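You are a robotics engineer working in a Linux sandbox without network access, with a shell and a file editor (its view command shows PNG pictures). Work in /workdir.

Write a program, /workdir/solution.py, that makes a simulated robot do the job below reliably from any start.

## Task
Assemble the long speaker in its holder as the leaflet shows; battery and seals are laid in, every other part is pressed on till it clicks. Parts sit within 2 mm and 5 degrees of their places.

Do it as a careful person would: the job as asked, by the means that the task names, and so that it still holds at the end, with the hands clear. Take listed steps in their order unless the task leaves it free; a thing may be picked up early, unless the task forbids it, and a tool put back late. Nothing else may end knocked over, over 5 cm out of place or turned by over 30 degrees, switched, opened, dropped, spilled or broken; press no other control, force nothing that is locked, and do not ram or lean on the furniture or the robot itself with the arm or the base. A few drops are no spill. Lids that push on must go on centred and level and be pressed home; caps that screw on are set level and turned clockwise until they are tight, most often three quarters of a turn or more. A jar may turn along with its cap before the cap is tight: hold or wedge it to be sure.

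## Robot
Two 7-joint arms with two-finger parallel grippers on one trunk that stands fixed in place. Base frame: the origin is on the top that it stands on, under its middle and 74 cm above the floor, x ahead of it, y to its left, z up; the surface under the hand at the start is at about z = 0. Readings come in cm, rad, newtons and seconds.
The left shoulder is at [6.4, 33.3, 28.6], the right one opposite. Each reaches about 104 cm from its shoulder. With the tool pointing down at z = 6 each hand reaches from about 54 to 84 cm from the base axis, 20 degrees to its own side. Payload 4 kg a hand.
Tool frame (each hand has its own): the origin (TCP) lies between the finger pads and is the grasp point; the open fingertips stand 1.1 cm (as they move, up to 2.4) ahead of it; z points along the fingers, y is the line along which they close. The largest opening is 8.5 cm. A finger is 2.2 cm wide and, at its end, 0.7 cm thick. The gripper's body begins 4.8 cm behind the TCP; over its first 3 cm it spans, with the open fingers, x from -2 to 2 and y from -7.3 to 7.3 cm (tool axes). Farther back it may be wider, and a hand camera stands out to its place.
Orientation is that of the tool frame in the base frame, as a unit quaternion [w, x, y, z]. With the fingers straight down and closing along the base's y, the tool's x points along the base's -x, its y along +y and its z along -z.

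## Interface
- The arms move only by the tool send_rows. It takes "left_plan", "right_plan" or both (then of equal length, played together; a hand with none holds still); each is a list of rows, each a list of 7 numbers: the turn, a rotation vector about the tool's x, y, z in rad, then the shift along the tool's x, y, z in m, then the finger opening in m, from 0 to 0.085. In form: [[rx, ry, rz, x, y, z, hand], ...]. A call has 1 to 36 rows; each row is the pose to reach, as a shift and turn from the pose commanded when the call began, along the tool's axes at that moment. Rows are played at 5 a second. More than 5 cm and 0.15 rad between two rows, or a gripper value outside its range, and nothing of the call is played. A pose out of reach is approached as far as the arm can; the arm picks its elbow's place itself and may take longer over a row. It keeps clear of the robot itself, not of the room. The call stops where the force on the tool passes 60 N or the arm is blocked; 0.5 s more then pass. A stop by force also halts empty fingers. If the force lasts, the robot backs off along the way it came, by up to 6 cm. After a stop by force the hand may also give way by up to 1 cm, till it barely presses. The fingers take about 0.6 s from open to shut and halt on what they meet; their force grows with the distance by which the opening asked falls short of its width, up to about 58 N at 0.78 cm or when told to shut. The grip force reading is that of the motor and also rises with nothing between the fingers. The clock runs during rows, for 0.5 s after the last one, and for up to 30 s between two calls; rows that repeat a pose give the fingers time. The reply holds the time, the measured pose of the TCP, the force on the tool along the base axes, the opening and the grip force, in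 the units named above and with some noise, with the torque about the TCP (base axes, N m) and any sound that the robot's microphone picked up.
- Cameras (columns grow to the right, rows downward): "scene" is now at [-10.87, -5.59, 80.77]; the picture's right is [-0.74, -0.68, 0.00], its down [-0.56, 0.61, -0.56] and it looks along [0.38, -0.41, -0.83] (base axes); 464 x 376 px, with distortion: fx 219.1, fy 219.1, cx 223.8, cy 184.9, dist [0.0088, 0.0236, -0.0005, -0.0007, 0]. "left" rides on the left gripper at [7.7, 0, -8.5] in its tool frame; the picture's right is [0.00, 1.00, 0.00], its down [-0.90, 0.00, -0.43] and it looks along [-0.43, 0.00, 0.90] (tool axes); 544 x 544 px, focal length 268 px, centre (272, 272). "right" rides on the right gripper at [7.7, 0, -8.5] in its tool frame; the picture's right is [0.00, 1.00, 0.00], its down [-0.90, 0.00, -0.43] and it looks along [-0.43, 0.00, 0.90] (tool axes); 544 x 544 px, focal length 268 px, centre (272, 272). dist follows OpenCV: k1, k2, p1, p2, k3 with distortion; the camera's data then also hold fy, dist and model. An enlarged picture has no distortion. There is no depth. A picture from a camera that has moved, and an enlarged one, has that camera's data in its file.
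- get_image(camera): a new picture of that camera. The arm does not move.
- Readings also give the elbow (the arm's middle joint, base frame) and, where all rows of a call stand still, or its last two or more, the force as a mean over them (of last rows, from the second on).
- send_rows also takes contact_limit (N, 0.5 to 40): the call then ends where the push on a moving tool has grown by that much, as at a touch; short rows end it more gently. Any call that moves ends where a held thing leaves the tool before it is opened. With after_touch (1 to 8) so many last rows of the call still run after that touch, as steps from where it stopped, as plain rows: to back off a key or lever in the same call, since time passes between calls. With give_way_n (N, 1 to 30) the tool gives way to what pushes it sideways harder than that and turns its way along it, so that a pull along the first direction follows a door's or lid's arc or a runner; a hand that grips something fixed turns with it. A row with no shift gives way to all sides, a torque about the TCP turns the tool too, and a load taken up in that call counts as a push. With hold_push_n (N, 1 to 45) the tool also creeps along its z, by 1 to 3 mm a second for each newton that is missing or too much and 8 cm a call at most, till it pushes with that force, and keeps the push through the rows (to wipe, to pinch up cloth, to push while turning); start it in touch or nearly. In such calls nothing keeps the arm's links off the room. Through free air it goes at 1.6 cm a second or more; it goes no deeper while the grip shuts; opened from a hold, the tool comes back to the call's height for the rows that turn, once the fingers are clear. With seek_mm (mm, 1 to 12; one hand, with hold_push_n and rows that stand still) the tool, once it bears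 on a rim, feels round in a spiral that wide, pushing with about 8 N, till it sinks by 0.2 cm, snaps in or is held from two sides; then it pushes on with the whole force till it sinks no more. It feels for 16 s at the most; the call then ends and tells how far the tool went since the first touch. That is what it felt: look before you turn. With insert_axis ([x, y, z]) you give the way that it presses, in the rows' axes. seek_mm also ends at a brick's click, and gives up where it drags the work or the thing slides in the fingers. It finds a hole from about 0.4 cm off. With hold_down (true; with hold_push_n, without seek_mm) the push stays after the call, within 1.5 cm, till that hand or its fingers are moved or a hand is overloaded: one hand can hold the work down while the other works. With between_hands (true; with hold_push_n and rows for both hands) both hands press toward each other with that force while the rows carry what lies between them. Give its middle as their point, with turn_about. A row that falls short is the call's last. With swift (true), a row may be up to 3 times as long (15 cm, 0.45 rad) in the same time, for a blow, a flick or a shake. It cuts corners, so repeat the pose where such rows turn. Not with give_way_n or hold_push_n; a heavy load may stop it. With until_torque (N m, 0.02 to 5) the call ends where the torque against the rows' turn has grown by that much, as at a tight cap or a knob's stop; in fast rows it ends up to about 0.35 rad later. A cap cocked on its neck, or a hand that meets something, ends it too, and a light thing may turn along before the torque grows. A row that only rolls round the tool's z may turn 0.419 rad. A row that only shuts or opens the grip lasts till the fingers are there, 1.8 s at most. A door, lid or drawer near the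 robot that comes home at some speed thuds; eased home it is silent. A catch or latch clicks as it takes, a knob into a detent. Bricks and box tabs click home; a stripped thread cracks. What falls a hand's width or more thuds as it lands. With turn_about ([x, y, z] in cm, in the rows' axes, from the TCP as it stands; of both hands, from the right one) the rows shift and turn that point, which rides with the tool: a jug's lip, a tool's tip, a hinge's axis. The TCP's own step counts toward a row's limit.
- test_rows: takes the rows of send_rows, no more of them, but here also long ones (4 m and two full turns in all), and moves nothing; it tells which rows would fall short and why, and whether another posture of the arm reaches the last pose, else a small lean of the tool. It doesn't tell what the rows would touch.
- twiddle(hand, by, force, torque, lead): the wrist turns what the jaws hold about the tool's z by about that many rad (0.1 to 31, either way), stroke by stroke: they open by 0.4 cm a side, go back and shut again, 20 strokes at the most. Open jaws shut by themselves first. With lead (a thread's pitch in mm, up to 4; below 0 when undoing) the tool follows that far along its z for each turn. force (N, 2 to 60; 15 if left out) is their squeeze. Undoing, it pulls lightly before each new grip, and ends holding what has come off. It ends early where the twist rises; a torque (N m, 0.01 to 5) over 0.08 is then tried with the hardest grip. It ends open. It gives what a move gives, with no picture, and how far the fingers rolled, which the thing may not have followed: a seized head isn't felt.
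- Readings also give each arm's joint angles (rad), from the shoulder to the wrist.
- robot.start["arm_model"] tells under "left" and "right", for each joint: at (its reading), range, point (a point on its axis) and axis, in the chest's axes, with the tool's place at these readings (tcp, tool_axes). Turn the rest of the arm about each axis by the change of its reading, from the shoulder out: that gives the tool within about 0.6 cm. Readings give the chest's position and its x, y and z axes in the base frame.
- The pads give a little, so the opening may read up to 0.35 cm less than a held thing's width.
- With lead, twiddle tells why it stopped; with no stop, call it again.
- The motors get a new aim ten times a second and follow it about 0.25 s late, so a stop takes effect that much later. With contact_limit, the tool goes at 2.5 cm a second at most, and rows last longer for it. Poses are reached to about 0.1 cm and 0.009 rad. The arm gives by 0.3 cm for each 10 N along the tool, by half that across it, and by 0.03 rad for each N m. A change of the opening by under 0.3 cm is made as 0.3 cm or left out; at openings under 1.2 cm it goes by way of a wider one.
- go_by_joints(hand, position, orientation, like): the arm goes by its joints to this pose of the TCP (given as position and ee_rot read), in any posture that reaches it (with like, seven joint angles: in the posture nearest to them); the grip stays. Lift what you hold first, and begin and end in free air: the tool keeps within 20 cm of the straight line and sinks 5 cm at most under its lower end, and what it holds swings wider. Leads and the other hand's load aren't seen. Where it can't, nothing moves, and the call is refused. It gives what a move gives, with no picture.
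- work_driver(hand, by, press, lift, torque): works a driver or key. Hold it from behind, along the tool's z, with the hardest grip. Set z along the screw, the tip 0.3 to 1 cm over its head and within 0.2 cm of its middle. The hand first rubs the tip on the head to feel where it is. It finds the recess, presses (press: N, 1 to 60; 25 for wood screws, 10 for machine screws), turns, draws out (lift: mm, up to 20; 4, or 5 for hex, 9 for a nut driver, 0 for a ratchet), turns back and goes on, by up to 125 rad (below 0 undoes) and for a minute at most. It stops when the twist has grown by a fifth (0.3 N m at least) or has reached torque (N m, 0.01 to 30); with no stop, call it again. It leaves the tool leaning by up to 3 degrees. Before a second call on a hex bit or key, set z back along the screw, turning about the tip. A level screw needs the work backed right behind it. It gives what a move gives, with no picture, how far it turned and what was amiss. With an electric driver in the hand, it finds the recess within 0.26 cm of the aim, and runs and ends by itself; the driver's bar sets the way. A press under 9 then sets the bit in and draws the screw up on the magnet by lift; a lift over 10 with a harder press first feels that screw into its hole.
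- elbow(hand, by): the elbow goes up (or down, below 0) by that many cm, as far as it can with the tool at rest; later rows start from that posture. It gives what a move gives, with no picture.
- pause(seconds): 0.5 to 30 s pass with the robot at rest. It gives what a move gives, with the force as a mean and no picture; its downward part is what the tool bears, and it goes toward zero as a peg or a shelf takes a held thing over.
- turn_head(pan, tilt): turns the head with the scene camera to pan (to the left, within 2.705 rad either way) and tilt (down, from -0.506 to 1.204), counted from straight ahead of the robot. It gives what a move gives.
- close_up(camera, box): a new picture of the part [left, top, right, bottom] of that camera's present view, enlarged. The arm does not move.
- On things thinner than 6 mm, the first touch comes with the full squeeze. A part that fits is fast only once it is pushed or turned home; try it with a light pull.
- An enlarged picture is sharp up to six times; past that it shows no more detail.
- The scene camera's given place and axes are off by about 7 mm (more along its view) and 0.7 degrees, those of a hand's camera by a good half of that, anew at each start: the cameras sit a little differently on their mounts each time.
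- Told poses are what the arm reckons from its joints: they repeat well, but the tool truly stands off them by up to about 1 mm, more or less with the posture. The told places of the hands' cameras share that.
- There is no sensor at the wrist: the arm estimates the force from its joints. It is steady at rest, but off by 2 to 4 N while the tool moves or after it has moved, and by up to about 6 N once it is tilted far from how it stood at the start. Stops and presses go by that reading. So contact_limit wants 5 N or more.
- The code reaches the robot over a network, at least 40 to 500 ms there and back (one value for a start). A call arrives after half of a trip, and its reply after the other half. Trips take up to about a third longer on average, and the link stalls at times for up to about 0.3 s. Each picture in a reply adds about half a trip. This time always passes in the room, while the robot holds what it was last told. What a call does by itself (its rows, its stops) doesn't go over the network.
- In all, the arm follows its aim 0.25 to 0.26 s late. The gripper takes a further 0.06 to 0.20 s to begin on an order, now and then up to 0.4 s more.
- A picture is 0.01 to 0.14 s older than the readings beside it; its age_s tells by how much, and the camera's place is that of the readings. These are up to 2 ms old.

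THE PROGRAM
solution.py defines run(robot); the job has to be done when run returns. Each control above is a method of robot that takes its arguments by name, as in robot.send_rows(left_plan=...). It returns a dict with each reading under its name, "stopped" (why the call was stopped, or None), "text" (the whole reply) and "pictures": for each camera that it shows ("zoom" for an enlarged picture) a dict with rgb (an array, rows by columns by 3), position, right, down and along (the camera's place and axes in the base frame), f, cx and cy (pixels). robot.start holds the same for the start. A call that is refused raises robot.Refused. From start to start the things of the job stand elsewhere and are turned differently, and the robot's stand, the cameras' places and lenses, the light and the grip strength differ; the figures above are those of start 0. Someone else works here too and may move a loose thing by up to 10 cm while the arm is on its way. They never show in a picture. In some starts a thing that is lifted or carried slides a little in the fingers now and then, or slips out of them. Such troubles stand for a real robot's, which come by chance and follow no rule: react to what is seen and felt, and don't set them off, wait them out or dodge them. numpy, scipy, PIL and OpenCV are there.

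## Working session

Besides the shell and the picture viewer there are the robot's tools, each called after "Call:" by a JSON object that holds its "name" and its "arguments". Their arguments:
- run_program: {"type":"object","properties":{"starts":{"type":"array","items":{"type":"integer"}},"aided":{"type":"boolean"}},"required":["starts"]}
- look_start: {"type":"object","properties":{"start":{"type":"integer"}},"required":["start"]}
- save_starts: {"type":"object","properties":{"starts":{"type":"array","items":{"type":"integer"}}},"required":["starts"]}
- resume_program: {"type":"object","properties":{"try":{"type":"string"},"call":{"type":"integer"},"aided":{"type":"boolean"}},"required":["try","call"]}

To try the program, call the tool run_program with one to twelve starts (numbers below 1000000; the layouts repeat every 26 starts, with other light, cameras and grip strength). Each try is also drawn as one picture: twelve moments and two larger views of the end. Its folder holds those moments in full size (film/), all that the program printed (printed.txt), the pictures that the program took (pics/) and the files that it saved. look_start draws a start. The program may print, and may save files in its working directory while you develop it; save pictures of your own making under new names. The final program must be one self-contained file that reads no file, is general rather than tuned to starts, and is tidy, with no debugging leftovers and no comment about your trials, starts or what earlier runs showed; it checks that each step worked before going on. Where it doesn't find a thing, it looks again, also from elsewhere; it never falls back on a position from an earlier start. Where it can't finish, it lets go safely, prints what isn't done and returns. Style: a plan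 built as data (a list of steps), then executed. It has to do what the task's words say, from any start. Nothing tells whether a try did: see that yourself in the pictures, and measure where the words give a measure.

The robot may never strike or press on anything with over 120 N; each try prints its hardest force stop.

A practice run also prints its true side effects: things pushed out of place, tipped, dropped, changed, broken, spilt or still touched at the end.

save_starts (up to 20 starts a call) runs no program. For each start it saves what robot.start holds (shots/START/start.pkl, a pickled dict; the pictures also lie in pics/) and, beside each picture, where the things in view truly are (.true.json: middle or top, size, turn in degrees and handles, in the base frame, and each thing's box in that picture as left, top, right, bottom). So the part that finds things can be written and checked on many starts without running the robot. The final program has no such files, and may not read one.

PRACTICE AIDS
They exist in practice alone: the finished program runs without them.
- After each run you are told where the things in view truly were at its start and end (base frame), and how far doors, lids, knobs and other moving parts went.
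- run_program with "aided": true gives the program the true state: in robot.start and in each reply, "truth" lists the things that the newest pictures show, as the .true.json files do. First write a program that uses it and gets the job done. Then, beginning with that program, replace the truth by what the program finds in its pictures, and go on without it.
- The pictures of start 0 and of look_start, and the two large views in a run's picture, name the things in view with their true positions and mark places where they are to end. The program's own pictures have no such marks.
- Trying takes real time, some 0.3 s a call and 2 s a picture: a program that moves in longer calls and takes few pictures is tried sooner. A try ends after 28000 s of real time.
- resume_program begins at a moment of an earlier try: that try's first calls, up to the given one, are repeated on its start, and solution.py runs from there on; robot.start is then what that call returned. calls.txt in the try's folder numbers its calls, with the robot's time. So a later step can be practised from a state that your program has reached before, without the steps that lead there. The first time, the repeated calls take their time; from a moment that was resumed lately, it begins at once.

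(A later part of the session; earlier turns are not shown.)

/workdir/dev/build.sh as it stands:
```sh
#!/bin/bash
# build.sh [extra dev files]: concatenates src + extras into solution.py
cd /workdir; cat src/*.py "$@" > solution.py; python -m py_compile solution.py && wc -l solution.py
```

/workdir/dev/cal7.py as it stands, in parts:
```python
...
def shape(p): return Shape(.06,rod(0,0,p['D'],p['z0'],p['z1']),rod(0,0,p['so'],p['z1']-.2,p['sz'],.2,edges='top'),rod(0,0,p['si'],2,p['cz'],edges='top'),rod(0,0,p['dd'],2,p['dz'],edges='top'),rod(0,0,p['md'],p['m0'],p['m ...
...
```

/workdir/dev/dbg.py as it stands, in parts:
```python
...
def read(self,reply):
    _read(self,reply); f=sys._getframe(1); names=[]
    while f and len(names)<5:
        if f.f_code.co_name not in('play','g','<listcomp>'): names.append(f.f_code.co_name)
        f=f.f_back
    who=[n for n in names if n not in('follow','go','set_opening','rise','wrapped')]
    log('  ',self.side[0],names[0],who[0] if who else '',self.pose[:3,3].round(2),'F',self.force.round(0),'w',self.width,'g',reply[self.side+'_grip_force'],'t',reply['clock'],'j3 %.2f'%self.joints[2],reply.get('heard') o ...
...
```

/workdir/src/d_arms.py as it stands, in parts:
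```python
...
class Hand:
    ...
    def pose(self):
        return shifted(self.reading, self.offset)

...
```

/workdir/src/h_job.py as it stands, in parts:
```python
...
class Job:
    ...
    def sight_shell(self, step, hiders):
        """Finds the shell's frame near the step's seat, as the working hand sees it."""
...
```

```bash
cd /workdir && sed -n 250,470p src/h_job.py; cat dev/dbg.py
```

```text
        scene, kind = self.scene, part.kind
        self.hold, expected = hold, scene.pick_strain(hold, part)[1]
        hand = self.bring(hold.side, min(hold.grip.width + 2.5, WIDE_OPEN), shifted(expected @ hold.tool, HOVER * UP))
        view = hand.look_at(kind.shape, expected, 1.0, [(assembly(scene.done), scene.shell)])
        found = find([view], kind.shape, expected, lying_leeway(kind.turns, expected))
        other, lie = identify(view, lies_of(kind), expected[:3, 3], scene.things(part)) if part.doubtful else (found, kind)
        if max(found.match, other.match) < 0.4:
            scene.decoys += [part.frame] * part.doubtful
            scene.loose.remove(part)
            raise Trouble("it is no longer where it was")
        as_expected = other.match < found.match + 0.04
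        part.kind, part.frame = (kind, scene.settled(found.frame)) if as_expected else (lie, scene.settled(other.frame))
        part.doubtful = False
        return as_expected and strain(hand.side, part.frame @ hold.tool, hold.grip.width + APPROACH, scene.things(part), -0.45) < np.inf

    def take(self, part, hold):
        """Picks up the part that the hand is over."""
        hand, grip, tool = self.hand, hold.grip, part.frame @ hold.tool
        hand.opening = grip.width + APPROACH
        hand.go(shifted(tool, (part.kind.shape.high[2] - grip.low + 0.5) * UP), contact_limit=15)
        if hand.follow([tool, tool], 0.4, contact_limit=10) and hand.pose[2, 3] > tool[2, 3] + 0.2:
            raise Trouble("the fingers meet something")
        hand.set_opening(grip.width - grip.squeeze)
        hand.part, hand.held = part, inverse(hand.pose) @ part.frame
        hand.feel_part()
        self.sight_held((0.1, 0.025 + abs(hand.width - grip.width), 0.025, 0.005, 0.005, 0.02))
        hand.rise(1.5)

    def sight_held(self, leeway):
        """Finds how the part really lies in the hand."""
        hand, part, shape = self.hand, self.hand.part, self.hand.part.kind.shape
        view, pads = hand.look_at(shape, part.frame, 0.6), hand.pose @ pose((0, 0, tip_ahead(hand.width) - 0.3))
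        steady = fit([view], shape, part.frame, leeway, pads)
        moved = find([view], shape, part.frame, (0.25, 0.05, 0.25, 0.01, 0.08, 0.02), pads)
        slid = moved.match > steady.match + 0.1 and view.apart(shape, steady.frame, moved.frame) > 0.12
        part.frame = moved.frame if slid else steady.frame
        hand.held = inverse(hand.pose) @ part.frame
        if slid or steady.match < 0.35:
            raise Trouble("it has slid in the fingers")

    def lay_down(self, spot):
        """Puts the held part on the table; how it lies is not known where it was set down leaning."""
        hand, part = self.hand, self.hand.part
        goal = spot @ inverse(hand.held)
        self.travel(hand, shifted(goal, 2.5 * UP))
        hand.go(shifted(goal, 0.9 * UP), stride=0.6, contact_limit=10)
        hand.follow([shifted(goal, -0.4 * UP)], 0.15, contact_limit=6)
        hand.part, part.frame, part.lost = None, on_table(part.frame), spot[2, 2] < 0.99
        hand.set_opening(hand.width + 1.0)
        hand.rise(HOVER)

    def fetch(self, step):
        """Takes a part for the step, upright and in a hold that can seat it."""
        for _ in range(8):
            part, hold, spot = self.choose(step)
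            if self.inspect(part, hold):
                self.take(part, hold)
                if spot is None:
                    return part
                self.lay_down(spot)
                if part.lost:
                    self.search_round(spot[:3, 3], step.kind)
        raise Trouble("no hold suits it")

    def aim_at_seat(self, step):
        """Brings the held part over its seat; gives the tool pose that seats the part."""
        hand, scene, part = self.hand, self.scene, self.hand.part
        seat = inverse(scene.shell) @ scene.seat_strain(self.hold, step, part)[1]
        height = max(assembly(scene.done).high[2] - step.seat[2], 0) + 1.0
        self.travel(hand, shifted(scene.shell @ seat, height * UP) @ inverse(hand.held))
        self.sight_held((0.05, 0.03, 0.03, 0.01, 0.03, 0.02))
        self.sight_shell(step, [(part.kind.shape, part.frame)])
        return self.shell @ seat @ inverse(hand.held)

    def lower(self, step, goal):
        """Lowers the held part to its seat, feeling for the way in where it catches."""
        hand, axes = self.hand, self.scene.shell[:3, :2]
        search, hop = Search(step.free_along), np.zeros(3)
        hand.go(at_height(goal, hand.pose[2, 3]), stride=1)
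        hand.follow([shifted(goal, 2.2 * UP)], 0.8, contact_limit=8)
        while True:
            hand.follow([shifted(goal, hop - 0.25 * UP)], 0.15, contact_limit=6)
            caught = hand.pose[2, 3] - goal[2, 3]
            if caught < step.entry:
                return
            while hand.pose[2, 3] - goal[2, 3] > caught - 0.15:
                missed = (hand.pose[:3, 3] - goal[:3, 3]) * (1, 1, 0)
                hand.aim = shifted(hand.aim, 0.6 * (missed - hop))
                hop = axes @ search.next_after(missed @ axes)
                over, aside = (shifted(goal, place + (caught + 0.15) * UP) for place in (missed, hop))
                hand.play([over, over, aside, aside, *[shifted(aside, -0.45 * UP)] * 2], loaded=True)

    def let_go(self):
        hand, grip = self.hand, self.hold.grip
        hand.part = None
        hand.set_opening(grip.width + grip.slack + 0.1 * (grip.slide > 0))
        if grip.slide:
            hand.follow([shifted(hand.pose, self.scene.shell[:3, 0] * grip.slide)], 0.25)
            hand.set_opening(grip.width - 0.6)
        hand.follow([shifted(hand.pose, 4 * UP)], 0.5)

    def put_in(self, step):
        """Takes a part to the step's seat and leaves it there."""
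        part = self.fetch(step)
        goal = self.aim_at_seat(step)
        self.lower(step, goal)
        if step.clicks:
            self.hand.press(13, self.hand.pose[2, 3] - goal[2, 3] + 0.15)
        self.let_go()
        return part

    def wipe(self, step, tool):
        """Sweeps the shut fingertips round just over the collar, so that a ring that has caught on it drops."""
        hand, opening = self.hand, self.hand.opening
        path = wiping_path(pose((*carry(self.shell, step.seat)[:2], tool[2, 3] + 0.24), tool[:3, :3]), step.collar + 0.17)
        hand.opening = 0.0
        hand.go(shifted(path[0], UP), stride=0.8)
        hand.follow([*path, path[0], shifted(path[0], UP)], 0.3)
        hand.opening = opening

    def press_home(self, step, part):
        """Presses the part with the fingertips: firmly where it has to click, else lightly."""
        seats, things = twins(step.kind, self.shell @ pose(step.seat)), self.scene.things(part)
        choices = self.ranked(step.kind, step.kind.presses, lambda hold: best_twin(hold, seats, hold.grip.width, things, 0.05))
        if not choices:
            raise Trouble("no hand can press it")
        hold = next(iter(choices))
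        tool = best_twin(hold, seats, hold.grip.width, things, 0.05)[1] @ hold.tool
        hand = self.bring(hold.side, hold.grip.width, shifted(tool, HOVER * UP))
        if step.collar:
            self.wipe(step, tool)
        hand.go(shifted(tool, 1.2 * UP), stride=1, contact_limit=10)
        hand.follow([shifted(tool, -0.3 * UP)], 0.15, contact_limit=6)
        hand.press(52 if step.clicks else 12, 0.8)
        hand.follow([shifted(hand.pose, UP)], 0.5)
        hand.rise(HOVER - 1)

    def sits(self, step, part):
        """Makes sure by sight that a part that is only laid in lies in its seat."""
        frame, aside, above = self.sight_seat(step)
        if frame is None:
            part.lost = True
            raise Trouble("it is not at its seat")
        part.frame = frame
        return aside < 0.2 and above < 0.22

    def clicks(self):
        return sum(hand.clicks for hand in self.hands.values())

    def install(self, step, part, clicks):
        """Puts a part in, unless one already lies at the seat, and presses till it is home."""
        part = part or self.put_in(step)
        for _ in range(3):
            if not step.clicks or self.clicks() == clicks:
                self.press_home(step, part)
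            if self.clicks() > clicks if step.clicks else self.sits(step, part):
                self.scene.loose.remove(part)
                self.scene.done += (step,)
                return
        raise Trouble("it does not click" if step.clicks else "it lies askew")

    def free_hand(self):
        """Backs the hand off, and lays down what it holds."""
        hand = self.hand
        if not hand.part:
            hand.set_opening(max(hand.opening, hand.width + 0.3))
        hand.follow([shifted(hand.pose, HOVER * UP)], 0.5, contact_limit=20)
        if hand.part:
            spot = self.scene.spot_for(hand.part, self.hold)
            if spot is None:
                raise Trouble("there is no place to lay it down")
            self.lay_down(spot)

    def recover(self, step):
        """Empties the hand and looks again round the place of the trouble; gives a part that has fallen into its seat."""
        scene, place = self.scene, self.hand.pose[:3, 3]
        self.failed_holds.append(self.hold)
        self.free_hand()
        for part in scene.loose:
            if part.lost and gap(part.frame, scene.shell @ pose(step.seat)) < 0.8:
                frame, aside, above = self.sight_seat(step)
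                if frame is not None:
                    part.frame, part.lost = frame, False
                    if aside < 0.3 and above < step.entry + 0.3:
                        return part
        return self.search_round(place, step.kind)

    def perform(self, step):
        self.failed_holds, clicks = [], self.clicks()
        for attempt in range(ATTEMPTS):
            try:
                return self.install(step, self.recover(step) if attempt else None, clicks)
            except Trouble as trouble:
                print(f"{step.name}: {trouble}")
        raise Trouble(f"the {step.name} could not be put in")


def run(robot):
    job = Job(robot)
    try:
        job.find_workplace()
        job.survey(KINDS)
        for step in PLAN:
            job.perform(step)
    except Trouble as trouble:
        print(f"Stopped: {trouble}")
    try:
        job.free_hand()
        job.park(job.hand)
    except Trouble as trouble:
        print(f"While drawing back: {trouble}")
    undone = [step.name for step in PLAN[len(job.scene.done):]]
    print(f"Not done: {', '.join(undone)}." if undone else "The speaker is assembled.")

import pickle, time, os, sys, traceback
from PIL import Image
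np.set_printoptions(precision=3,suppress=True,linewidth=200)
COUNT=[0]; LOG=[None]; NCALL=[0]; LAST=[{}]; T0=time.time(); JOB=[None]
def log(*a):
    if LOG[0] is None: LOG[0]=open('log.txt','a',buffering=1)
    print(f'[{NCALL[0]}]',*a,file=LOG[0])
def kname(k): return k.name.replace(' ','_')+(str(lies_of(k).index(k)) if k.righting else '')
def shape_name(s):
    for k in KINDS+TOPPLED:
        if k.shape is s: return kname(k)
    return {id(LEAFLET):'leaflet',id(SHELL_IN_HOLDER):'holder'}.get(id(s),'fingers' if isinstance(s,FingerEdges) else 'shell')
def keep(name,view,**kw):
    pickle.dump(dict(png=cv2.imencode('.png',view.rgb)[1],camera=view.camera,f=view.focal,c=view.centre+.5,tool=view.hiders[0][1] if view.hiders else None,
        width=-1 if not view.hiders else round(2*(view.hiders[0][0].blocks[0].y-.35),1),**kw),open(name+'.pkl','wb'))
def state(job):
    s=job.scene
    return dict(loose=[(kname(p.kind),p.frame) for p in s.loose if not p.lost],done=len(s.done),shell=s.shell,bench=s.bench,leaf=[f for sh,f in s.furniture if sh is LEAFLET],
      hands={k:(h.mount_error,h.offset,h.opening) for k,h in job.hands.items()},working=job.hand.side if job.hand else None)
_find=find
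def find(views,shape,frame,leeway,pivot=None,grain=.06):
    found=_find(views,shape,frame,leeway,pivot,grain); tag=sys._getframe(1).f_code.co_name
    if tag=='<listcomp>': tag=sys._getframe(2).f_code.co_name
    if tag=='take_stock' and found.match>.5: return found
    if tag=='identify': return found
    COUNT[0]+=1; name=f"{COUNT[0]:03d}_{tag}_{shape_name(shape)}"; view=views[0]
    log('FIND',name,'match %.2f'%found.match,step_of(inverse(frame)@found.frame),'at',found.frame[:3,3].round(2),round(np.degrees(yaw_of(found.frame))))
    draw(view,shape,found.frame,name)
    keep(name,view,before=frame,frame=found.frame,leeway=leeway,pivot=pivot,state=state(JOB[0]),match=found.match)
    return found
_identify=identify
def identify(view,kinds,place,things):
    found,kind=r=_identify(view,kinds,place,things); COUNT[0]+=1; name=f"{COUNT[0]:03d}_identify_{kname(kind)}"
    log('IDENT',name,'match %.2f'%found.match,'at',found.frame[:3,3].round(2),round(np.degrees(yaw_of(found.frame))),'tilt',round(np.degrees(np.arccos(min(1,found.frame[2,2])))))
    draw(view,kind.shape,found.frame,name); keep(name,view,place=place,frame=found.frame,state=state(JOB[0]),match=found.match)
    return r
def draw(view,shape,frame,name):
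    im=(255*(view.rgb/255.)**.7).astype(np.uint8)
    for u in view.edges(shape,frame)[1]: cv2.circle(im,(int(u[0]*16),int(u[1]*16)),10,(255,0,255),-1,cv2.LINE_AA,4)
    Image.fromarray(im).save(name+'.jpg',quality=85)
_fit=fit
def fit(views,shape,frame,leeway,pivot=None,*a,**k):
    found=_fit(views,shape,frame,leeway,pivot,*a,**k); tag=sys._getframe(1).f_code.co_name
    if tag in('sight_held','<lambda>'): log('FIT ',tag,'match %.2f'%found.match,step_of(inverse(frame)@found.frame))
    return found
_sightings=sightings
def sightings(view,shape,turns,spots,things):
    r=_sightings(view,shape,turns,spots,things); r and log('  seen' if len(spots)>1 else '    zoom',shape_name(shape),' '.join('%.2f@%.1f,%.1f'%(f.match,*f.frame[:2,3]) for f in r[:4])); return r
_round=Hand.look_round
def look_round(self,things):
    v=_round(self,things); COUNT[0]+=1; name=f'{COUNT[0]:03d}_round'; keep(name,v,state=state(JOB[0])); Image.fromarray(v.rgb).save(name+'.jpg',quality=85); log('ROUND',name,self.side,self.pose[:3,3].round()); return v
Hand.look_round=look_round
_read=Hand.read
def read(self,reply):
    _read(self,reply); f=sys._getframe(1); names=[]
    while f and len(names)<5:
        if f.f_code.co_name not in('play','g','<listcomp>'): names.append(f.f_code.co_name)
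        f=f.f_back
    who=[n for n in names if n not in('follow','go','set_opening','rise','wrapped')]
    log('  ',self.side[0],names[0],who[0] if who else '',self.pose[:3,3].round(2),'F',self.force.round(0),'w',self.width,'g',reply[self.side+'_grip_force'],'t',reply['clock'],'j3 %.2f'%self.joints[2],reply.get('heard') or '',(self.stopped or '').replace('the force on the tool changed by as much as was asked','TOUCH').split('; the commanded')[0][:110])
Hand.read=read
def wrap(name,show):
    f=getattr(Job,name)
    def wrapped(self,*a,**k):
        log(name.upper(),show(self,*a,**k))
        try: return f(self,*a,**k)
        except Trouble as e:
            if name in('install','recover'): log('TROUBLE',e)
            if name=='install' and 'to be found' in str(e): raise SystemError('lost')
            raise
    setattr(Job,name,wrapped)
def save(job,step):
    pickle.dump(state(job),open(f'state_{NCALL[0]}.pkl','wb')); return step.name+f' real {time.time()-T0:.0f}'
wrap('perform',save); wrap('install',lambda j,s,p,c:s.name+(' IN SEAT' if p else '')); wrap('recover',lambda j,s:'')
wrap('inspect',lambda j,p,h:f'{kname(p.kind)} {p.frame[:3,3].round(1)} {h.side} lean {np.degrees(h.lean):.0f} flip {h.flip} grip {p.kind.grips.index(h.grip)} w {h.grip.width:.1f}')
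wrap('lay_down',lambda j,s:f'{s[:3,3].round(1)} tilt {np.degrees(np.arccos(min(1,s[2,2]))):.0f}'); wrap('lower',lambda j,s,g:g[:3,3].round(2))
_seat=Job.sight_seat
def sight_seat(j,s): r=_seat(j,s); log('SEAT aside %.2f above %.2f'%r[1:]); return r
Job.sight_seat=sight_seat
_init=Job.__init__
def init(self,robot): _init(self,robot); JOB[0]=self
Job.__init__=init
class Counted:
    def __init__(s,r): s.r=r; s.start=r.start; s.Refused=r.Refused
    def __getattr__(s,k):
        f=getattr(s.r,k)
        def g(**kw):
            NCALL[0]+=1
            try: r=f(**kw)
            except s.Refused as e: log('REFUSED',k,str(e)[:200]); raise
            if k=='close_up' and r.get('heard'): log('   heard',r['heard'])
            return r
        return g
BYNAME={**{k.name:k for k in KINDS},**{kname(k):k for k in KINDS+TOPPLED}}
def load_state(job,d):
    s=job.scene; s.loose=[Part(BYNAME[k],f) for k,f in d['loose']]; s.done=tuple(PLAN[:d['done']]); s.shell=d['shell']; s.bench=d['bench']
    s.furniture+=[(SURROUNDINGS,s.bench)]+[(LEAFLET,f) for f in d['leaf']]; job.hand=job.hands[d['working']]
    for k,v in d['hands'].items(): h=job.hands[k]; h.mount_error,h.offset,h.opening=v
    job.spots=s.table_spots(); job.unseen=np.ones(len(job.spots))
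RESUME=None; FALLEN=None
_run=run
def run(robot):
    if RESUME:
        d=pickle.load(open(RESUME,'rb')); d=d.get('state',d)
        NCALL[0]=FALLEN or int(RESUME.split('_')[-1][:-4]); Job.find_workplace=lambda job: load_state(job,d)
        _p=Job.perform; Job.perform=lambda job,step: None if step in job.scene.done else _p(job,step)
        if FALLEN:
            _put=Job.put_in
            def put_in(job,step):
                Job.put_in=_put; h=job.hand; h.opening=h.width
                p=min(job.scene.parts(step.kind),key=lambda p:gap(p.frame,h.pose)); p.lost=True; p.frame=h.pose; raise Trouble('resumed after a fall')
            Job.put_in=put_in
    try: _run(Counted(robot))
    except SystemError as e: print(e)
    except Exception: print(traceback.format_exc()[-900:])
    print('real',round(time.time()-T0),'calls',NCALL[0])
```

```bash
cd /workdir && ls runs/037_start31/state_* && echo "RESUME='/workdir/runs/037_start31/state_204.pkl'" > dev/r.py && dev/build.sh dev/dbg.py dev/r.py
```

```text
runs/037_start31/state_112.pkl
runs/037_start31/state_141.pkl
runs/037_start31/state_183.pkl
runs/037_start31/state_204.pkl
runs/037_start31/state_296.pkl
runs/037_start31/state_43.pkl
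runs/037_start31/state_67.pkl
1880 solution.py
```

Call:
{"name": "resume_program", "arguments": {"try": "037_start31", "call": 204}}

```text
start 31: the program ran to its end; ended at 512 s after 34 calls; force stops 0; side effects: none; picture: runs/039_start31/film.png
truly, at the start (base frame, cm): battery pack middle [10.0, 8.0, 0.8], turned 83.0 degrees; orange seal middle [5.9, -7.9, 0.2], turned -67.0 degrees; orange seal middle [17.2, -29.8, 0.2], turned 93.0 degrees; circuit board middle [27.5, 3.0, 2.2], turned -108.0 degrees; black baffle middle [36.1, 0.2, 0.9], turned 94.0 degrees; bar driver middle [32.0, -16.7, 1.3], turned 76.0 degrees; bar driver middle [-2.4, -44.0, 1.3], turned 145.0 degrees; silver bass disc middle [8.8, -20.7, 0.8], turned -97.0 degrees; ribbed volume knob middle [2.8, -23.0, 0.8], turned -72.0 degrees; orange power button middle [40.1, -43.2, 0.6], turned -149.0 degrees; long grille middle [26.5, -38.1, 0.8], turned 71.0 degrees; leaflet middle [52.2, -13.5, 13.3], turned -89.0 degrees
truly, at the end (base frame, cm): battery pack middle [19.0, -5.0, 2.0], turned -90.0 degrees; orange seal middle [5.9, -7.9, 0.2], turned -67.0 degrees; orange seal middle [19.1, -3.4, 5.6], turned 94.0 degrees; white battery clip middle [19.0, -6.4, 2.6], turned -90.0 degrees; circuit board middle [19.0, -14.8, 4.0], turned -90.0 degrees; red wireless module middle [19.0, -12.1, 2.5], turned 90.0 degrees; black baffle middle [19.0, -10.0, 5.1], turned -90.0 degrees; bar driver middle [32.0, -16.7, 1.3], turned 76.0 degrees; bar driver middle [-2.4, -44.0, 1.3], turned 145.0 degrees; silver bass disc middle [8.8, -20.7, 0.8], turned -97.0 degrees; ribbed volume knob middle [2.8, -23.0, 0.8], turned -72.0 degrees; orange power button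 middle [40.1, -43.2, 0.6], turned -149.0 degrees; long grille middle [26.5, -38.1, 0.8], turned 71.0 degrees; long grey shell middle [19.0, -10.0, 2.8], turned -90.0 degrees; header card middle [26.5, 21.2, 7.4], turned -180.0 degrees; long divider middle [26.5, 24.4, 2.1], turned -180.0 degrees

  File "solution.py", line 1829, in wrapped
    try: return f(self,*a,**k)
                ~^^^^^^^^^^^^^
  File "solution.py", line 1705, in install
    if self.clicks() > clicks if step.clicks else self.sits(step, part):
                                                  ~~~~~~~~~^^^^^^^^^^^^
  File "solution.py", line 1689, in sits
    frame, aside, above = self.sight_seat(step)
                          ~~~~~~~~~~~~~~~^^^^^^
  File "solution.py", line 1841, in sight_seat
    def sight_seat(j,s): r=_seat(j,s); log('SEAT aside %.2f above %.2f'%r[1:]); return r
                           ~~~~~^^^^^
  File "solution.py", line 1495, in sight_seat
    self.sight_shell(step, [(shape, scene.shell @ pose(step.seat))] * (shape.radius < 6))
                           ~~~~~~~~~~~~~~~~~~~~~~~~~~~~~~~~~~~~~~~~~^~~~~~~~~~~~~~~~~~~~
TypeError: can't multiply sequence by non-int of type 'numpy.bool'

real 117 calls 238
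```

```bash
cd /workdir && cat runs/039_start31/log.txt | cut -c1-200
```

```text
[204]    l __init__ __init__ [ 19.   -10.3   10.98] F [ 1.  0. -2.] w 6.48 g 0.2 t 411.9 j3 -0.83  
[204]    r __init__ __init__ [ 20.59 -55.73  38.56] F [-2.  1. -1.] w 0.0 g 33.9 t 411.9 j3 0.00  
[204] PERFORM first seal real 2
[204] INSTALL first seal
[204] INSPECT seal [ 17.1 -29.9   0. ] left lean 5 flip True grip 0 w 0.7
[205]    l follow swing [ 18.92 -10.23  12.41] F [ 1.  1. -0.] w 3.16 g 0.1 t 438.3 j3 -0.85  
[206]    l swing_to swing_to [ 19.65 -11.05  14.31] F [ 1.  1. -1.] w 3.16 g 0.1 t 441.3 j3 -0.03  
[207]    l swing_to swing_to [ 21.65 -20.84  10.22] F [ 1.  0. -1.] w 3.16 g 0.1 t 443.2 j3 -0.02  
[208]    l swing_to swing_to [ 18.88 -30.28   9.96] F [ 1. -0.  1.] w 3.16 g 0.1 t 444.7 j3 -0.04  
[209]    l follow swing [ 18.9  -30.27   6.97] F [1. 1. 1.] w 3.16 g 0.0 t 445.8 j3 -0.04  
[210] FIND 001_inspect_seal match 0.76 [-0.023  0.094  0.053  0.001  0.    -0.   ] at [ 17.14 -29.75   0.05] -15
[211]    l follow take [ 19.01 -30.16   3.42] F [1. 1. 0.] w 1.36 g 0.1 t 449.1 j3 -0.04  
[212]    l follow take [ 19.03 -30.19   2.57] F [1. 1. 0.] w 1.36 g 0.1 t 450.6 j3 -0.04  
[213]    l set_opening take [ 18.94 -30.14   2.55] F [0. 2. 3.] w 0.64 g 43.4 t 452.0 j3 -0.04  
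[214] FIT  sight_held match 0.75 [-0.077 -0.04   0.044 -0.     0.002  0.007]
[214] FIND 002_sight_held_seal match 0.76 [-0.072 -0.052  0.068 -0.003 -0.001  0.005] at [ 17.06 -29.79   0.07] -15
[215]    l follow take [ 18.91 -30.12   4.05] F [ 1.  0. -1.] w 0.64 g 43.4 t 454.1 j3 -0.05  
[216]    l follow glide [ 20.07 -12.25   9.99] F [ 0.  1. -0.] w 0.64 g 43.8 t 459.7 j3 -0.08  
[217]    l follow glide [ 20.13 -11.34  10.07] F [ 0. -0. -1.] w 0.64 g 43.8 t 460.8 j3 -0.08  
[218]    l follow glide [20.74 -3.87 10.14] F [ 1. -1.  1.] w 0.64 g 43.5 t 463.8 j3 -0.07  
[219] FIT  sight_held match 0.76 [ 0.037  0.011 -0.004 -0.003 -0.004 -0.003]
[219] FIND 003_sight_held_seal match 0.77 [ 0.038  0.009 -0.    -0.004 -0.004  0.   ] at [18.96 -3.46  7.62] -15
[220] FIND 004_sight_shell_shell match 0.59 [-0.098  0.026  0.016  0.     0.    -0.005] at [18.96 -9.96  0.02] -90
[220] LOWER [20.81 -3.76  8.15]
[221]    l follow lower [20.82 -3.74 10.08] F [ 1. -1.  0.] w 0.64 g 43.6 t 467.5 j3 -0.07  
[222]    l follow lower [20.76 -3.82 10.4 ] F [1. 0. 0.] w 0.64 g 43.4 t 468.4 j3 -0.08  
[223]    l follow lower [20.83 -3.8   8.14] F [0. 3. 4.] w 0.6 g 42.8 t 472.6 j3 -0.08  
[224]    l set_opening let_go [20.83 -3.8   8.16] F [ 0.  2. -0.] w 1.4 g 0.1 t 474.7 j3 -0.08  
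[225]    l follow let_go [20.82 -3.81 12.12] F [2. 0. 0.] w 1.4 g 0.0 t 477.2 j3 -0.09  
[226]    l follow glide [18.68 -3.91 12.49] F [ 1. -0. -1.] w 3.4 g 0.1 t 485.3 j3 -0.18  
[227]    l follow wipe [19.23 -3.15  9.22] F [ 0.  0. -1.] w 0.0 g 36.1 t 487.2 j3 -0.17  
[228]    l follow wipe [19.91 -3.54  8.28] F [1. 0. 0.] w 0.0 g 35.6 t 492.4 j3 -0.17  
[229]    l follow wipe [19.83 -3.67  8.35] F [ 2.  1. -0.] w 0.0 g 35.8 t 497.5 j3 -0.18  
[230]    l follow wipe [19.18 -3.2   9.31] F [ 1.  0. -1.] w 0.0 g 35.6 t 500.3 j3 -0.15  
[231]    l follow press_home [18.66 -3.92  9.23] F [ 1.  0. -0.] w 3.4 g 0.0 t 501.6 j3 -0.16  
[232]    l follow press_home [18.6  -3.92  8.26] F [-0.  1.  1.] w 3.4 g 0.1 t 504.3 j3 -0.16  stopped in row 10 (left hand): TOUCH
[233]    l press press [18.66 -3.97  8.22] F [0. 2. 7.] w 3.4 g 0.4 t 505.4 j3 -0.15  
[234]    l press press [18.67 -3.98  8.12] F [-1.  2. 13.] w 3.44 g 1.6 t 506.6 j3 -0.15  
[235]    l press press [18.62 -3.83  8.19] F [-0.  1.  0.] w 3.4 g 0.0 t 507.8 j3 -0.16  
[236]    l follow press_home [18.65 -3.87  9.23] F [0. 0. 0.] w 3.4 g 0.1 t 509.1 j3 -0.16  
[237]    l follow press_home [18.68 -3.85 12.78] F [2. 1. 0.] w 3.4 g 0.1 t 510.6 j3 -0.18  
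[238]    l set_opening sight_seat [18.68 -3.85 12.76] F [2. 1. 0.] w 8.53 g 0.1 t 512.4 j3 -0.18  
```

```bash
cd /workdir && python - <<'E'
import re
p='src/h_job.py'; s=open(p).read()
s=s.replace("""        self.sight_shell(step, [(shape, scene.shell @ pose(step.seat))] * (shape.radius < 6))
""","""        self.sight_shell(step, [(shape, scene.shell @ pose(step.seat))] if shape.radius < 6 else [])
""")
open(p,'w').write(s)
E
dev/build.sh dev/dbg.py dev/r.py
```

```text
1880 solution.py
```

Call:
{"name": "resume_program", "arguments": {"try": "037_start31", "call": 204}}

```text
start 31: the program ran to its end; ended at 1168 s after 313 calls; force stops 0; side effects: none; picture: runs/040_start31/film.png
truly, at the start (base frame, cm): battery pack middle [10.0, 8.0, 0.8], turned 83.0 degrees; orange seal middle [5.9, -7.9, 0.2], turned -67.0 degrees; orange seal middle [17.2, -29.8, 0.2], turned 93.0 degrees; circuit board middle [27.5, 3.0, 2.2], turned -108.0 degrees; black baffle middle [36.1, 0.2, 0.9], turned 94.0 degrees; bar driver middle [32.0, -16.7, 1.3], turned 76.0 degrees; bar driver middle [-2.4, -44.0, 1.3], turned 145.0 degrees; silver bass disc middle [8.8, -20.7, 0.8], turned -97.0 degrees; ribbed volume knob middle [2.8, -23.0, 0.8], turned -72.0 degrees; orange power button middle [40.1, -43.2, 0.6], turned -149.0 degrees; long grille middle [26.5, -38.1, 0.8], turned 71.0 degrees; leaflet middle [52.2, -13.5, 13.3], turned -89.0 degrees
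truly, at the end (base frame, cm): battery pack middle [19.0, -5.0, 2.0], turned -90.0 degrees; orange seal middle [19.0, -12.9, 5.5], turned -38.0 degrees; white battery clip middle [19.0, -6.4, 2.6], turned -90.0 degrees; circuit board middle [19.0, -14.8, 4.0], turned -90.0 degrees; red wireless module middle [19.0, -12.1, 2.5], turned 90.0 degrees; black baffle middle [19.0, -10.0, 5.1], turned -90.0 degrees; bar driver middle [19.0, -3.4, 5.2], turned -104.0 degrees; silver bass disc middle [19.0, -8.1, 5.6], turned 98.0 degrees; ribbed volume knob middle [20.1, -17.6, 6.2], turned -115.0 degrees; orange power button middle [17.5, -17.6, 6.0], turned 136.0 degrees; long grille middle [19.0, -8.1, 6.1], turned 90.0 degrees; blue display tray middle [20.2, 47.0, 2.1], turned -90.0 degrees; small yellow speaker middle [34.5, 61.0, 3.4], turned -95.0 degrees; small blue speaker middle [34.5, 50.5, 3.4], turned -87.0 degrees
The speaker is assembled.
real 908 calls 517
```

```bash
cd /workdir && grep -v "^\[[0-9]*\]    [lr] \(follow\|swing_to\|set_opening\)" runs/040_start31/log.txt | cut -c1-170 | head -230
```

```text
[204]    l __init__ __init__ [ 19.   -10.3   10.98] F [ 1.  0. -2.] w 6.48 g 0.2 t 411.9 j3 -0.83  
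[204]    r __init__ __init__ [ 20.59 -55.73  38.56] F [-2.  1. -1.] w 0.0 g 33.9 t 411.9 j3 0.00  
[204] PERFORM first seal real 1
[204] INSTALL first seal
[204] INSPECT seal [ 17.1 -29.9   0. ] left lean 5 flip True grip 0 w 0.7
[210] FIND 001_inspect_seal match 0.76 [-0.036  0.084  0.026  0.001 -0.     0.   ] at [ 17.13 -29.76   0.03] -15
[214] FIT  sight_held match 0.74 [ 0.019 -0.026  0.052 -0.001  0.006  0.007]
[214] FIND 002_sight_held_seal match 0.75 [ 0.025 -0.043  0.078 -0.008  0.006  0.004] at [ 17.14 -29.81   0.08] -15
[219] FIT  sight_held match 0.75 [ 0.014 -0.026  0.063 -0.004  0.005  0.005]
[219] FIND 003_sight_held_seal match 0.77 [ 0.022 -0.043  0.097 -0.008  0.001  0.003] at [18.96 -3.48  7.64] -15
[220] FIND 004_sight_shell_shell match 0.59 [-0.088  0.015  0.029  0.     0.    -0.005] at [18.95 -9.97  0.03] -90
[220] LOWER [20.77 -3.76  8.18]
[233]    l press press [18.73 -3.93  8.27] F [1. 2. 7.] w 3.4 g 1.4 t 510.4 j3 -0.18  
[234]    l press press [18.74 -3.97  8.17] F [ 2.  3. 12.] w 3.44 g 1.7 t 511.8 j3 -0.17  
[235]    l press press [18.7  -3.95  8.21] F [1. 1. 0.] w 3.4 g 0.0 t 512.9 j3 -0.17  
[239] FIND 005_sight_shell_shell match 0.62 [-0.063  0.059  0.012  0.    -0.    -0.005] at [19.   -9.99  0.01] -90
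[240] FIND 006_sight_seat_seal match 0.76 [ 0.058  0.073  0.162 -0.009 -0.021  0.   ] at [19.1  -3.45  5.4 ] -90
[240] SEAT aside 0.09 above 0.21
[240] PERFORM second seal real 135
[240] INSTALL second seal
[240] INSPECT seal [ 5.8 -7.9  0. ] left lean -5 flip True grip 0 w 0.7
[244] FIND 007_inspect_seal match 0.74 [0.023 0.116 0.024 0.002 0.001 0.   ] at [ 5.8  -7.8   0.02] 30
[248] FIT  sight_held match 0.73 [ 0.036  0.143  0.011 -0.001  0.002 -0.01 ]
[248] FIND 008_sight_held_seal match 0.73 [ 0.035  0.146  0.006 -0.001  0.003 -0.002] at [ 5.76 -7.66  0.01] 30
[251] FIT  sight_held match 0.71 [-0.025 -0.006  0.027 -0.001  0.003  0.003]
[251] FIND 009_sight_held_seal match 0.71 [-0.022 -0.014  0.037 -0.002  0.002  0.001] at [ 18.99 -12.85   7.53] 60
[252] FIND 010_sight_shell_shell match 0.63 [-0.048 -0.031  0.047 -0.    -0.001 -0.006] at [ 18.91 -10.01   0.05] -90
[252] LOWER [ 20.04 -11.31   8.21]
[265]    l press press [ 18.91 -12.82   8.12] F [0. 3. 6.] w 3.4 g 0.6 t 595.5 j3 0.11  
[266]    l press press [ 18.9  -12.88   8.06] F [ 0.  3. 13.] w 3.44 g 1.3 t 596.7 j3 0.11  
[267]    l press press [ 18.91 -12.85   8.15] F [ 1.  1. -0.] w 3.4 g 0.1 t 597.9 j3 0.10  
[271] FIND 011_sight_shell_shell match 0.60 [-0.063 -0.058  0.009 -0.    -0.001 -0.006] at [18.88 -9.99  0.01] -90
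[272] FIND 012_sight_seat_seal match 0.79 [ 0.086  0.057  0.117  0.001 -0.001  0.   ] at [ 18.92 -12.88   5.36] -90
[272] SEAT aside 0.10 above 0.12
[272] PERFORM first driver real 240
[272] INSTALL first driver
[272] INSPECT driver [ 31.9 -16.8   0. ] left lean 0 flip False grip 0 w 4.4
[276] FIND 013_inspect_driver match 0.61 [ 0.021 -0.05  -0.008  0.     0.     0.   ] at [ 31.95 -16.74  -0.01] 105
[280] FIT  sight_held match 0.60 [ 0.021 -0.005 -0.001  0.001  0.001 -0.   ]
[280] FIND 014_sight_held_driver match 0.60 [ 0.02  -0.002  0.001  0.002  0.002 -0.   ] at [ 31.95 -16.72   0.  ] 105
[284]    l lift_elbow lift_elbow [22.95 -7.65 10.6 ] F [ 1.  0. -1.] w 4.4 g 17.3 t 650.6 j3 0.49  
[286] FIT  sight_held match 0.62 [ 0.001 -0.022  0.026  0.001  0.001 -0.   ]
[286] FIND 015_sight_held_driver match 0.63 [ 0.001 -0.006  0.04   0.003  0.001 -0.   ] at [18.94 -3.47  7.19] -75
[287] FIND 016_sight_shell_shell match 0.53 [ 0.008 -0.048  0.042  0.    -0.001 -0.005] at [ 18.89 -10.07   0.04] -90
[287] LOWER [18.92 -3.47  7.93]
[291]    l press press [18.9  -3.5   8.06] F [0. 2. 8.] w 4.4 g 17.0 t 664.9 j3 0.71  
[292]    l press press [18.93 -3.51  8.01] F [-1.  3. 16.] w 4.4 g 17.7 t 666.1 j3 0.71  
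[293]    l press press [18.91 -3.45  8.08] F [1. 0. 0.] w 4.4 g 17.1 t 667.2 j3 0.71  
[301]    l press press [18.94 -3.52  8.7 ] F [-0.  2.  9.] w 3.28 g 1.1 t 690.2 j3 -0.01  
[302]    l press press [18.95 -3.52  8.66] F [-0.  5. 22.] w 3.36 g 3.9 t 691.4 j3 -0.01  
[303]    l press press [18.95 -3.48  8.58] F [-1.  7. 34.] w 3.4 g 4.2 t 692.5 j3 -0.02 snap 
[304]    l press press [18.93 -3.41  8.64] F [-1.  1.  1.] w 3.28 g 0.1 t 693.7 j3 -0.02  
[306] PERFORM second driver real 355
[306] INSTALL second driver
[306] INSPECT driver [ -2.5 -44.1   0. ] right lean 25 flip False grip 0 w 4.4
[318] FIND 017_inspect_driver match 0.73 [ 0.178 -0.023 -0.063  0.    -0.     0.   ] at [ -2.35 -44.12  -0.06] 0
[322] FIT  sight_held match 0.73 [-0.033 -0.004 -0.033  0.001  0.001 -0.005]
[322] FIND 018_sight_held_driver match 0.74 [-0.026 -0.016 -0.046 -0.003 -0.002 -0.   ] at [ -2.37 -44.14  -0.05] 0
[323] LAY_DOWN [ 30.9 -18.1   0. ] tilt 0
[332] INSPECT driver [ 30.9 -18.    0. ] right lean 0 flip False grip 0 w 4.4
[336] FIND 019_inspect_driver match 0.68 [-0.062 -0.021 -0.036  0.001 -0.    -0.   ] at [ 30.94 -17.98  -0.04] -150
[340] FIT  sight_held match 0.65 [ 0.037  0.012 -0.021  0.     0.002 -0.   ]
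[340] FIND 020_sight_held_driver match 0.65 [ 0.034 -0.007 -0.038 -0.002  0.004 -0.   ] at [ 30.91 -17.99  -0.04] -150
[344]    r lift_elbow lift_elbow [ 24.36 -15.21  11.67] F [-1.  1. -1.] w 4.35 g 17.0 t 798.4 j3 0.48  
[346]    r lift_elbow lift_elbow [ 20.75 -13.62  11.71] F [-1.  0. -3.] w 4.35 g 17.0 t 803.4 j3 0.54  
[348] FIT  sight_held match 0.58 [-0.02  -0.042 -0.003 -0.     0.004  0.   ]
[348] FIND 021_sight_held_driver match 0.58 [-0.02  -0.057 -0.017 -0.002  0.004  0.   ] at [ 18.98 -12.9    7.21] 75
[349] FIND 022_sight_shell_shell match 0.63 [-0.011  0.205  0.012 -0.     0.    -0.003] at [ 19.14 -10.05   0.01] -90
[349] LOWER [ 19.14 -12.87   7.94]
[353]    r press press [ 19.16 -12.83   8.06] F [-0.  1. 12.] w 4.35 g 17.7 t 816.6 j3 0.51  
[354]    r press press [ 19.12 -12.9    8.08] F [-0.  2. -1.] w 4.35 g 17.2 t 817.7 j3 0.52  
[362]    r press press [ 19.17 -12.81   8.68] F [-2. -0. 10.] w 3.32 g 0.9 t 838.2 j3 0.02  
[363]    r press press [ 19.18 -12.76   8.63] F [-3. -0. 24.] w 3.4 g 4.3 t 839.3 j3 0.02  
[364]    r press press [ 19.14 -12.81   8.54] F [-1. -4. 36.] w 3.28 g 11.6 t 841.0 j3 0.02 snap 
[365]    r press press [ 19.13 -12.84   8.57] F [-1.  2. -0.] w 3.32 g 0.0 t 842.2 j3 0.02  stopped in row 2 (right hand): the held thing left the tool
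[367] PERFORM bass disc real 514
[367] INSTALL bass disc
[367] INSPECT bass_disc [  8.7 -20.8   0. ] left lean -5 flip False grip 0 w 2.2
[379] FIND 023_inspect_bass_disc match 0.62 [-0.082 -0.034 -0.02   0.001  0.002 -0.   ] at [  8.63 -20.72  -0.02] -45
[383] FIT  sight_held match 0.70 [-0.011  0.002  0.004  0.     0.     0.   ]
[383] FIND 024_sight_held_bass_disc match 0.70 [-0.011  0.006  0.008  0.001  0.     0.   ] at [  8.62 -20.71   0.01] -45
[387]    l lift_elbow lift_elbow [ 16.41 -11.24  11.13] F [1. 0. 0.] w 2.24 g 17.3 t 894.7 j3 -0.26  
[389] FIT  sight_held match 0.63 [-0.017  0.031 -0.042 -0.003 -0.003 -0.   ]
[389] FIND 025_sight_held_bass_disc match 0.63 [-0.018  0.013 -0.062 -0.006 -0.002 -0.   ] at [18.94 -8.25  7.16] 150
[390] FIND 026_sight_shell_shell match 0.60 [-0.117  0.057  0.036 -0.    -0.001 -0.005] at [18.99 -9.94  0.04] -90
[390] LOWER [18.95 -8.1   8.36]
[394]    l press press [18.94 -8.13  8.51] F [0. 2. 8.] w 2.24 g 17.2 t 908.1 j3 -0.38  
[395]    l press press [18.96 -8.14  8.51] F [-0.  3. 13.] w 2.24 g 17.4 t 909.3 j3 -0.38  
[396]    l press press [18.99 -8.05  8.5 ] F [1. 1. 0.] w 2.24 g 18.0 t 910.4 j3 -0.38  
[404]    l press press [19.02 -8.12  8.91] F [1. 2. 8.] w 0.0 g 35.4 t 934.0 j3 0.01  
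[405]    l press press [19.03 -8.13  8.86] F [-0.  7. 25.] w 0.0 g 33.9 t 935.2 j3 0.01  
[406]    l press press [19.   -8.1   8.77] F [ 0. 10. 35.] w 0.0 g 35.1 t 936.3 j3 0.01 snap 
[407]    l press press [19.02 -7.99  8.78] F [2. 1. 1.] w 0.0 g 35.1 t 937.4 j3 0.01  
[409] PERFORM button real 629
[409] INSTALL button
[409] INSPECT button [ 40.  -43.2   0. ] right lean -10 flip False grip 0 w 1.4
[419] FIND 027_inspect_button match 0.71 [ 0.122 -0.056  0.007  0.     0.001 -0.   ] at [ 40.12 -43.24   0.01] 0
[423] FIT  sight_held match 0.65 [ 0.029  0.032 -0.016 -0.001 -0.001 -0.004]
[423] FIND 028_sight_held_button match 0.66 [ 0.03   0.003 -0.033 -0.023  0.004  0.001] at [ 40.15 -43.23  -0.03] 0
[428] FIT  sight_held match 0.68 [ 0.012 -0.079 -0.037 -0.03  -0.006 -0.003]
[428] FIND 029_sight_held_button match 0.70 [ 0.011 -0.134 -0.08  -0.052 -0.    -0.   ] at [ 17.3  -17.69   7.24] -75
[429] FIND 030_sight_shell_shell match 0.66 [-0.019  0.092  0.045 -0.     0.    -0.004] at [ 19.03 -10.04   0.05] -90
[429] LOWER [ 17.64 -17.61   8.3 ]
[433]    r press press [ 17.65 -17.57   8.24] F [-0. -0.  9.] w 1.4 g 20.2 t 996.2 j3 -0.23 snap 
[434]    r press press [ 17.65 -17.57   8.24] F [ 0.  0. -1.] w 1.4 g 20.7 t 997.4 j3 -0.23  
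[436] PERFORM knob real 712
[436] INSTALL knob
[436] INSPECT knob [  2.8 -23.    0. ] left lean -15 flip False grip 0 w 2.0
[449] FIND 031_inspect_knob match 0.59 [-0.06   0.042 -0.028  0.    -0.001  0.   ] at [  2.72 -22.97  -0.03] -30
[453] FIT  sight_held match 0.46 [-0.032 -0.042 -0.001  0.002  0.002  0.006]
[453] FIND 032_sight_held_knob match 0.67 [-0.034 -0.187 -0.164  0.02   0.001  0.002] at [  2.6  -23.12  -0.16] -30
[458] FIT  sight_held match 0.57 [-0.026 -0.047 -0.071  0.023 -0.001  0.   ]
[458] FIND 033_sight_held_knob match 0.68 [-0.035 -0.175 -0.17   0.016  0.003  0.002] at [ 19.82 -17.69   7.3 ] -75
[459] FIND 034_sight_shell_shell match 0.61 [-0.047 -0.031  0.096 -0.     0.001 -0.006] at [ 18.91 -10.01   0.1 ] -90
[459] LOWER [ 20.45 -17.5    8.53]
[463]    l press press [ 20.46 -17.53   8.57] F [2. 2. 7.] w 2.0 g 17.2 t 1059.8 j3 -0.30  
[464]    l press press [ 20.46 -17.53   8.54] F [ 0.  3. 16.] w 2.0 g 17.5 t 1060.8 j3 -0.31  
[465]    l press press [ 20.47 -17.44   8.66] F [ 1. -0.  2.] w 2.0 g 16.8 t 1062.0 j3 -0.30  
[473]    l press press [ 19.96 -17.7    9.45] F [0. 1. 8.] w 0.0 g 35.2 t 1081.5 j3 0.01  
[474]    l press press [ 19.95 -17.73   9.41] F [-2.  6. 22.] w 0.0 g 34.7 t 1082.7 j3 0.01  
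[475]    l press press [ 19.93 -17.77   9.3 ] F [-2.  8. 32.] w 0.0 g 34.8 t 1083.8 j3 0.01 snap 
[476]    l press press [ 19.97 -17.63   9.36] F [ 1. -0.  2.] w 0.0 g 34.3 t 1085.0 j3 0.01  
[478] PERFORM grille real 818
[478] INSTALL grille
[478] INSPECT grille [ 26.4 -38.2   0. ] left lean 5 flip False grip 0 w 5.6
[483] FIND 035_inspect_grille match 0.84 [ 0.058  0.036 -0.01   0.     0.003 -0.001] at [ 26.37 -38.1   -0.01] 71
[487] FIT  sight_held match 0.86 [ 0.028 -0.051  0.003 -0.001  0.003 -0.   ]
[487] FIND 036_sight_held_grille match 0.86 [ 0.028 -0.052  0.004 -0.001  0.003 -0.   ] at [ 26.42 -38.09   0.  ] 71
[492] FIT  sight_held match 0.82 [ 0.013 -0.019 -0.021 -0.001 -0.    -0.002]
[492] FIND 037_sight_held_grille match 0.82 [ 0.013 -0.019 -0.023 -0.001 -0.    -0.002] at [18.9  -8.17  7.81] 90
[493] FIND 038_sight_shell_shell match 0.63 [-0.089  0.027  0.024 -0.001 -0.001 -0.003] at [18.96 -9.97  0.02] -90
[493] LOWER [18.98 -8.03  7.78]
[497]    l press press [19.   -8.05  7.92] F [0. 1. 6.] w 5.6 g 17.3 t 1128.6 j3 0.02  
[498]    l press press [18.99 -8.09  7.81] F [-1.  4. 18.] w 5.6 g 18.2 t 1129.8 j3 0.01  
[499]    l press press [18.94 -8.    7.85] F [ 0. -0.  1.] w 5.6 g 17.3 t 1130.9 j3 0.01  
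[505]    l press press [18.97 -8.06  9.19] F [0. 1. 9.] w 4.44 g 1.3 t 1144.1 j3 0.03  
[506]    l press press [18.96 -8.08  9.17] F [-0.  5. 24.] w 4.35 g 9.7 t 1145.8 j3 0.03  
[507]    l press press [18.96 -8.02  9.05] F [-1.  8. 35.] w 4.35 g 9.8 t 1146.9 j3 0.03 snap 
[508]    l press press [18.91 -8.02  9.17] F [ 1. -1.  1.] w 4.44 g 0.0 t 1148.0 j3 0.03  stopped in row 2 (left hand): the held thing left the tool
```

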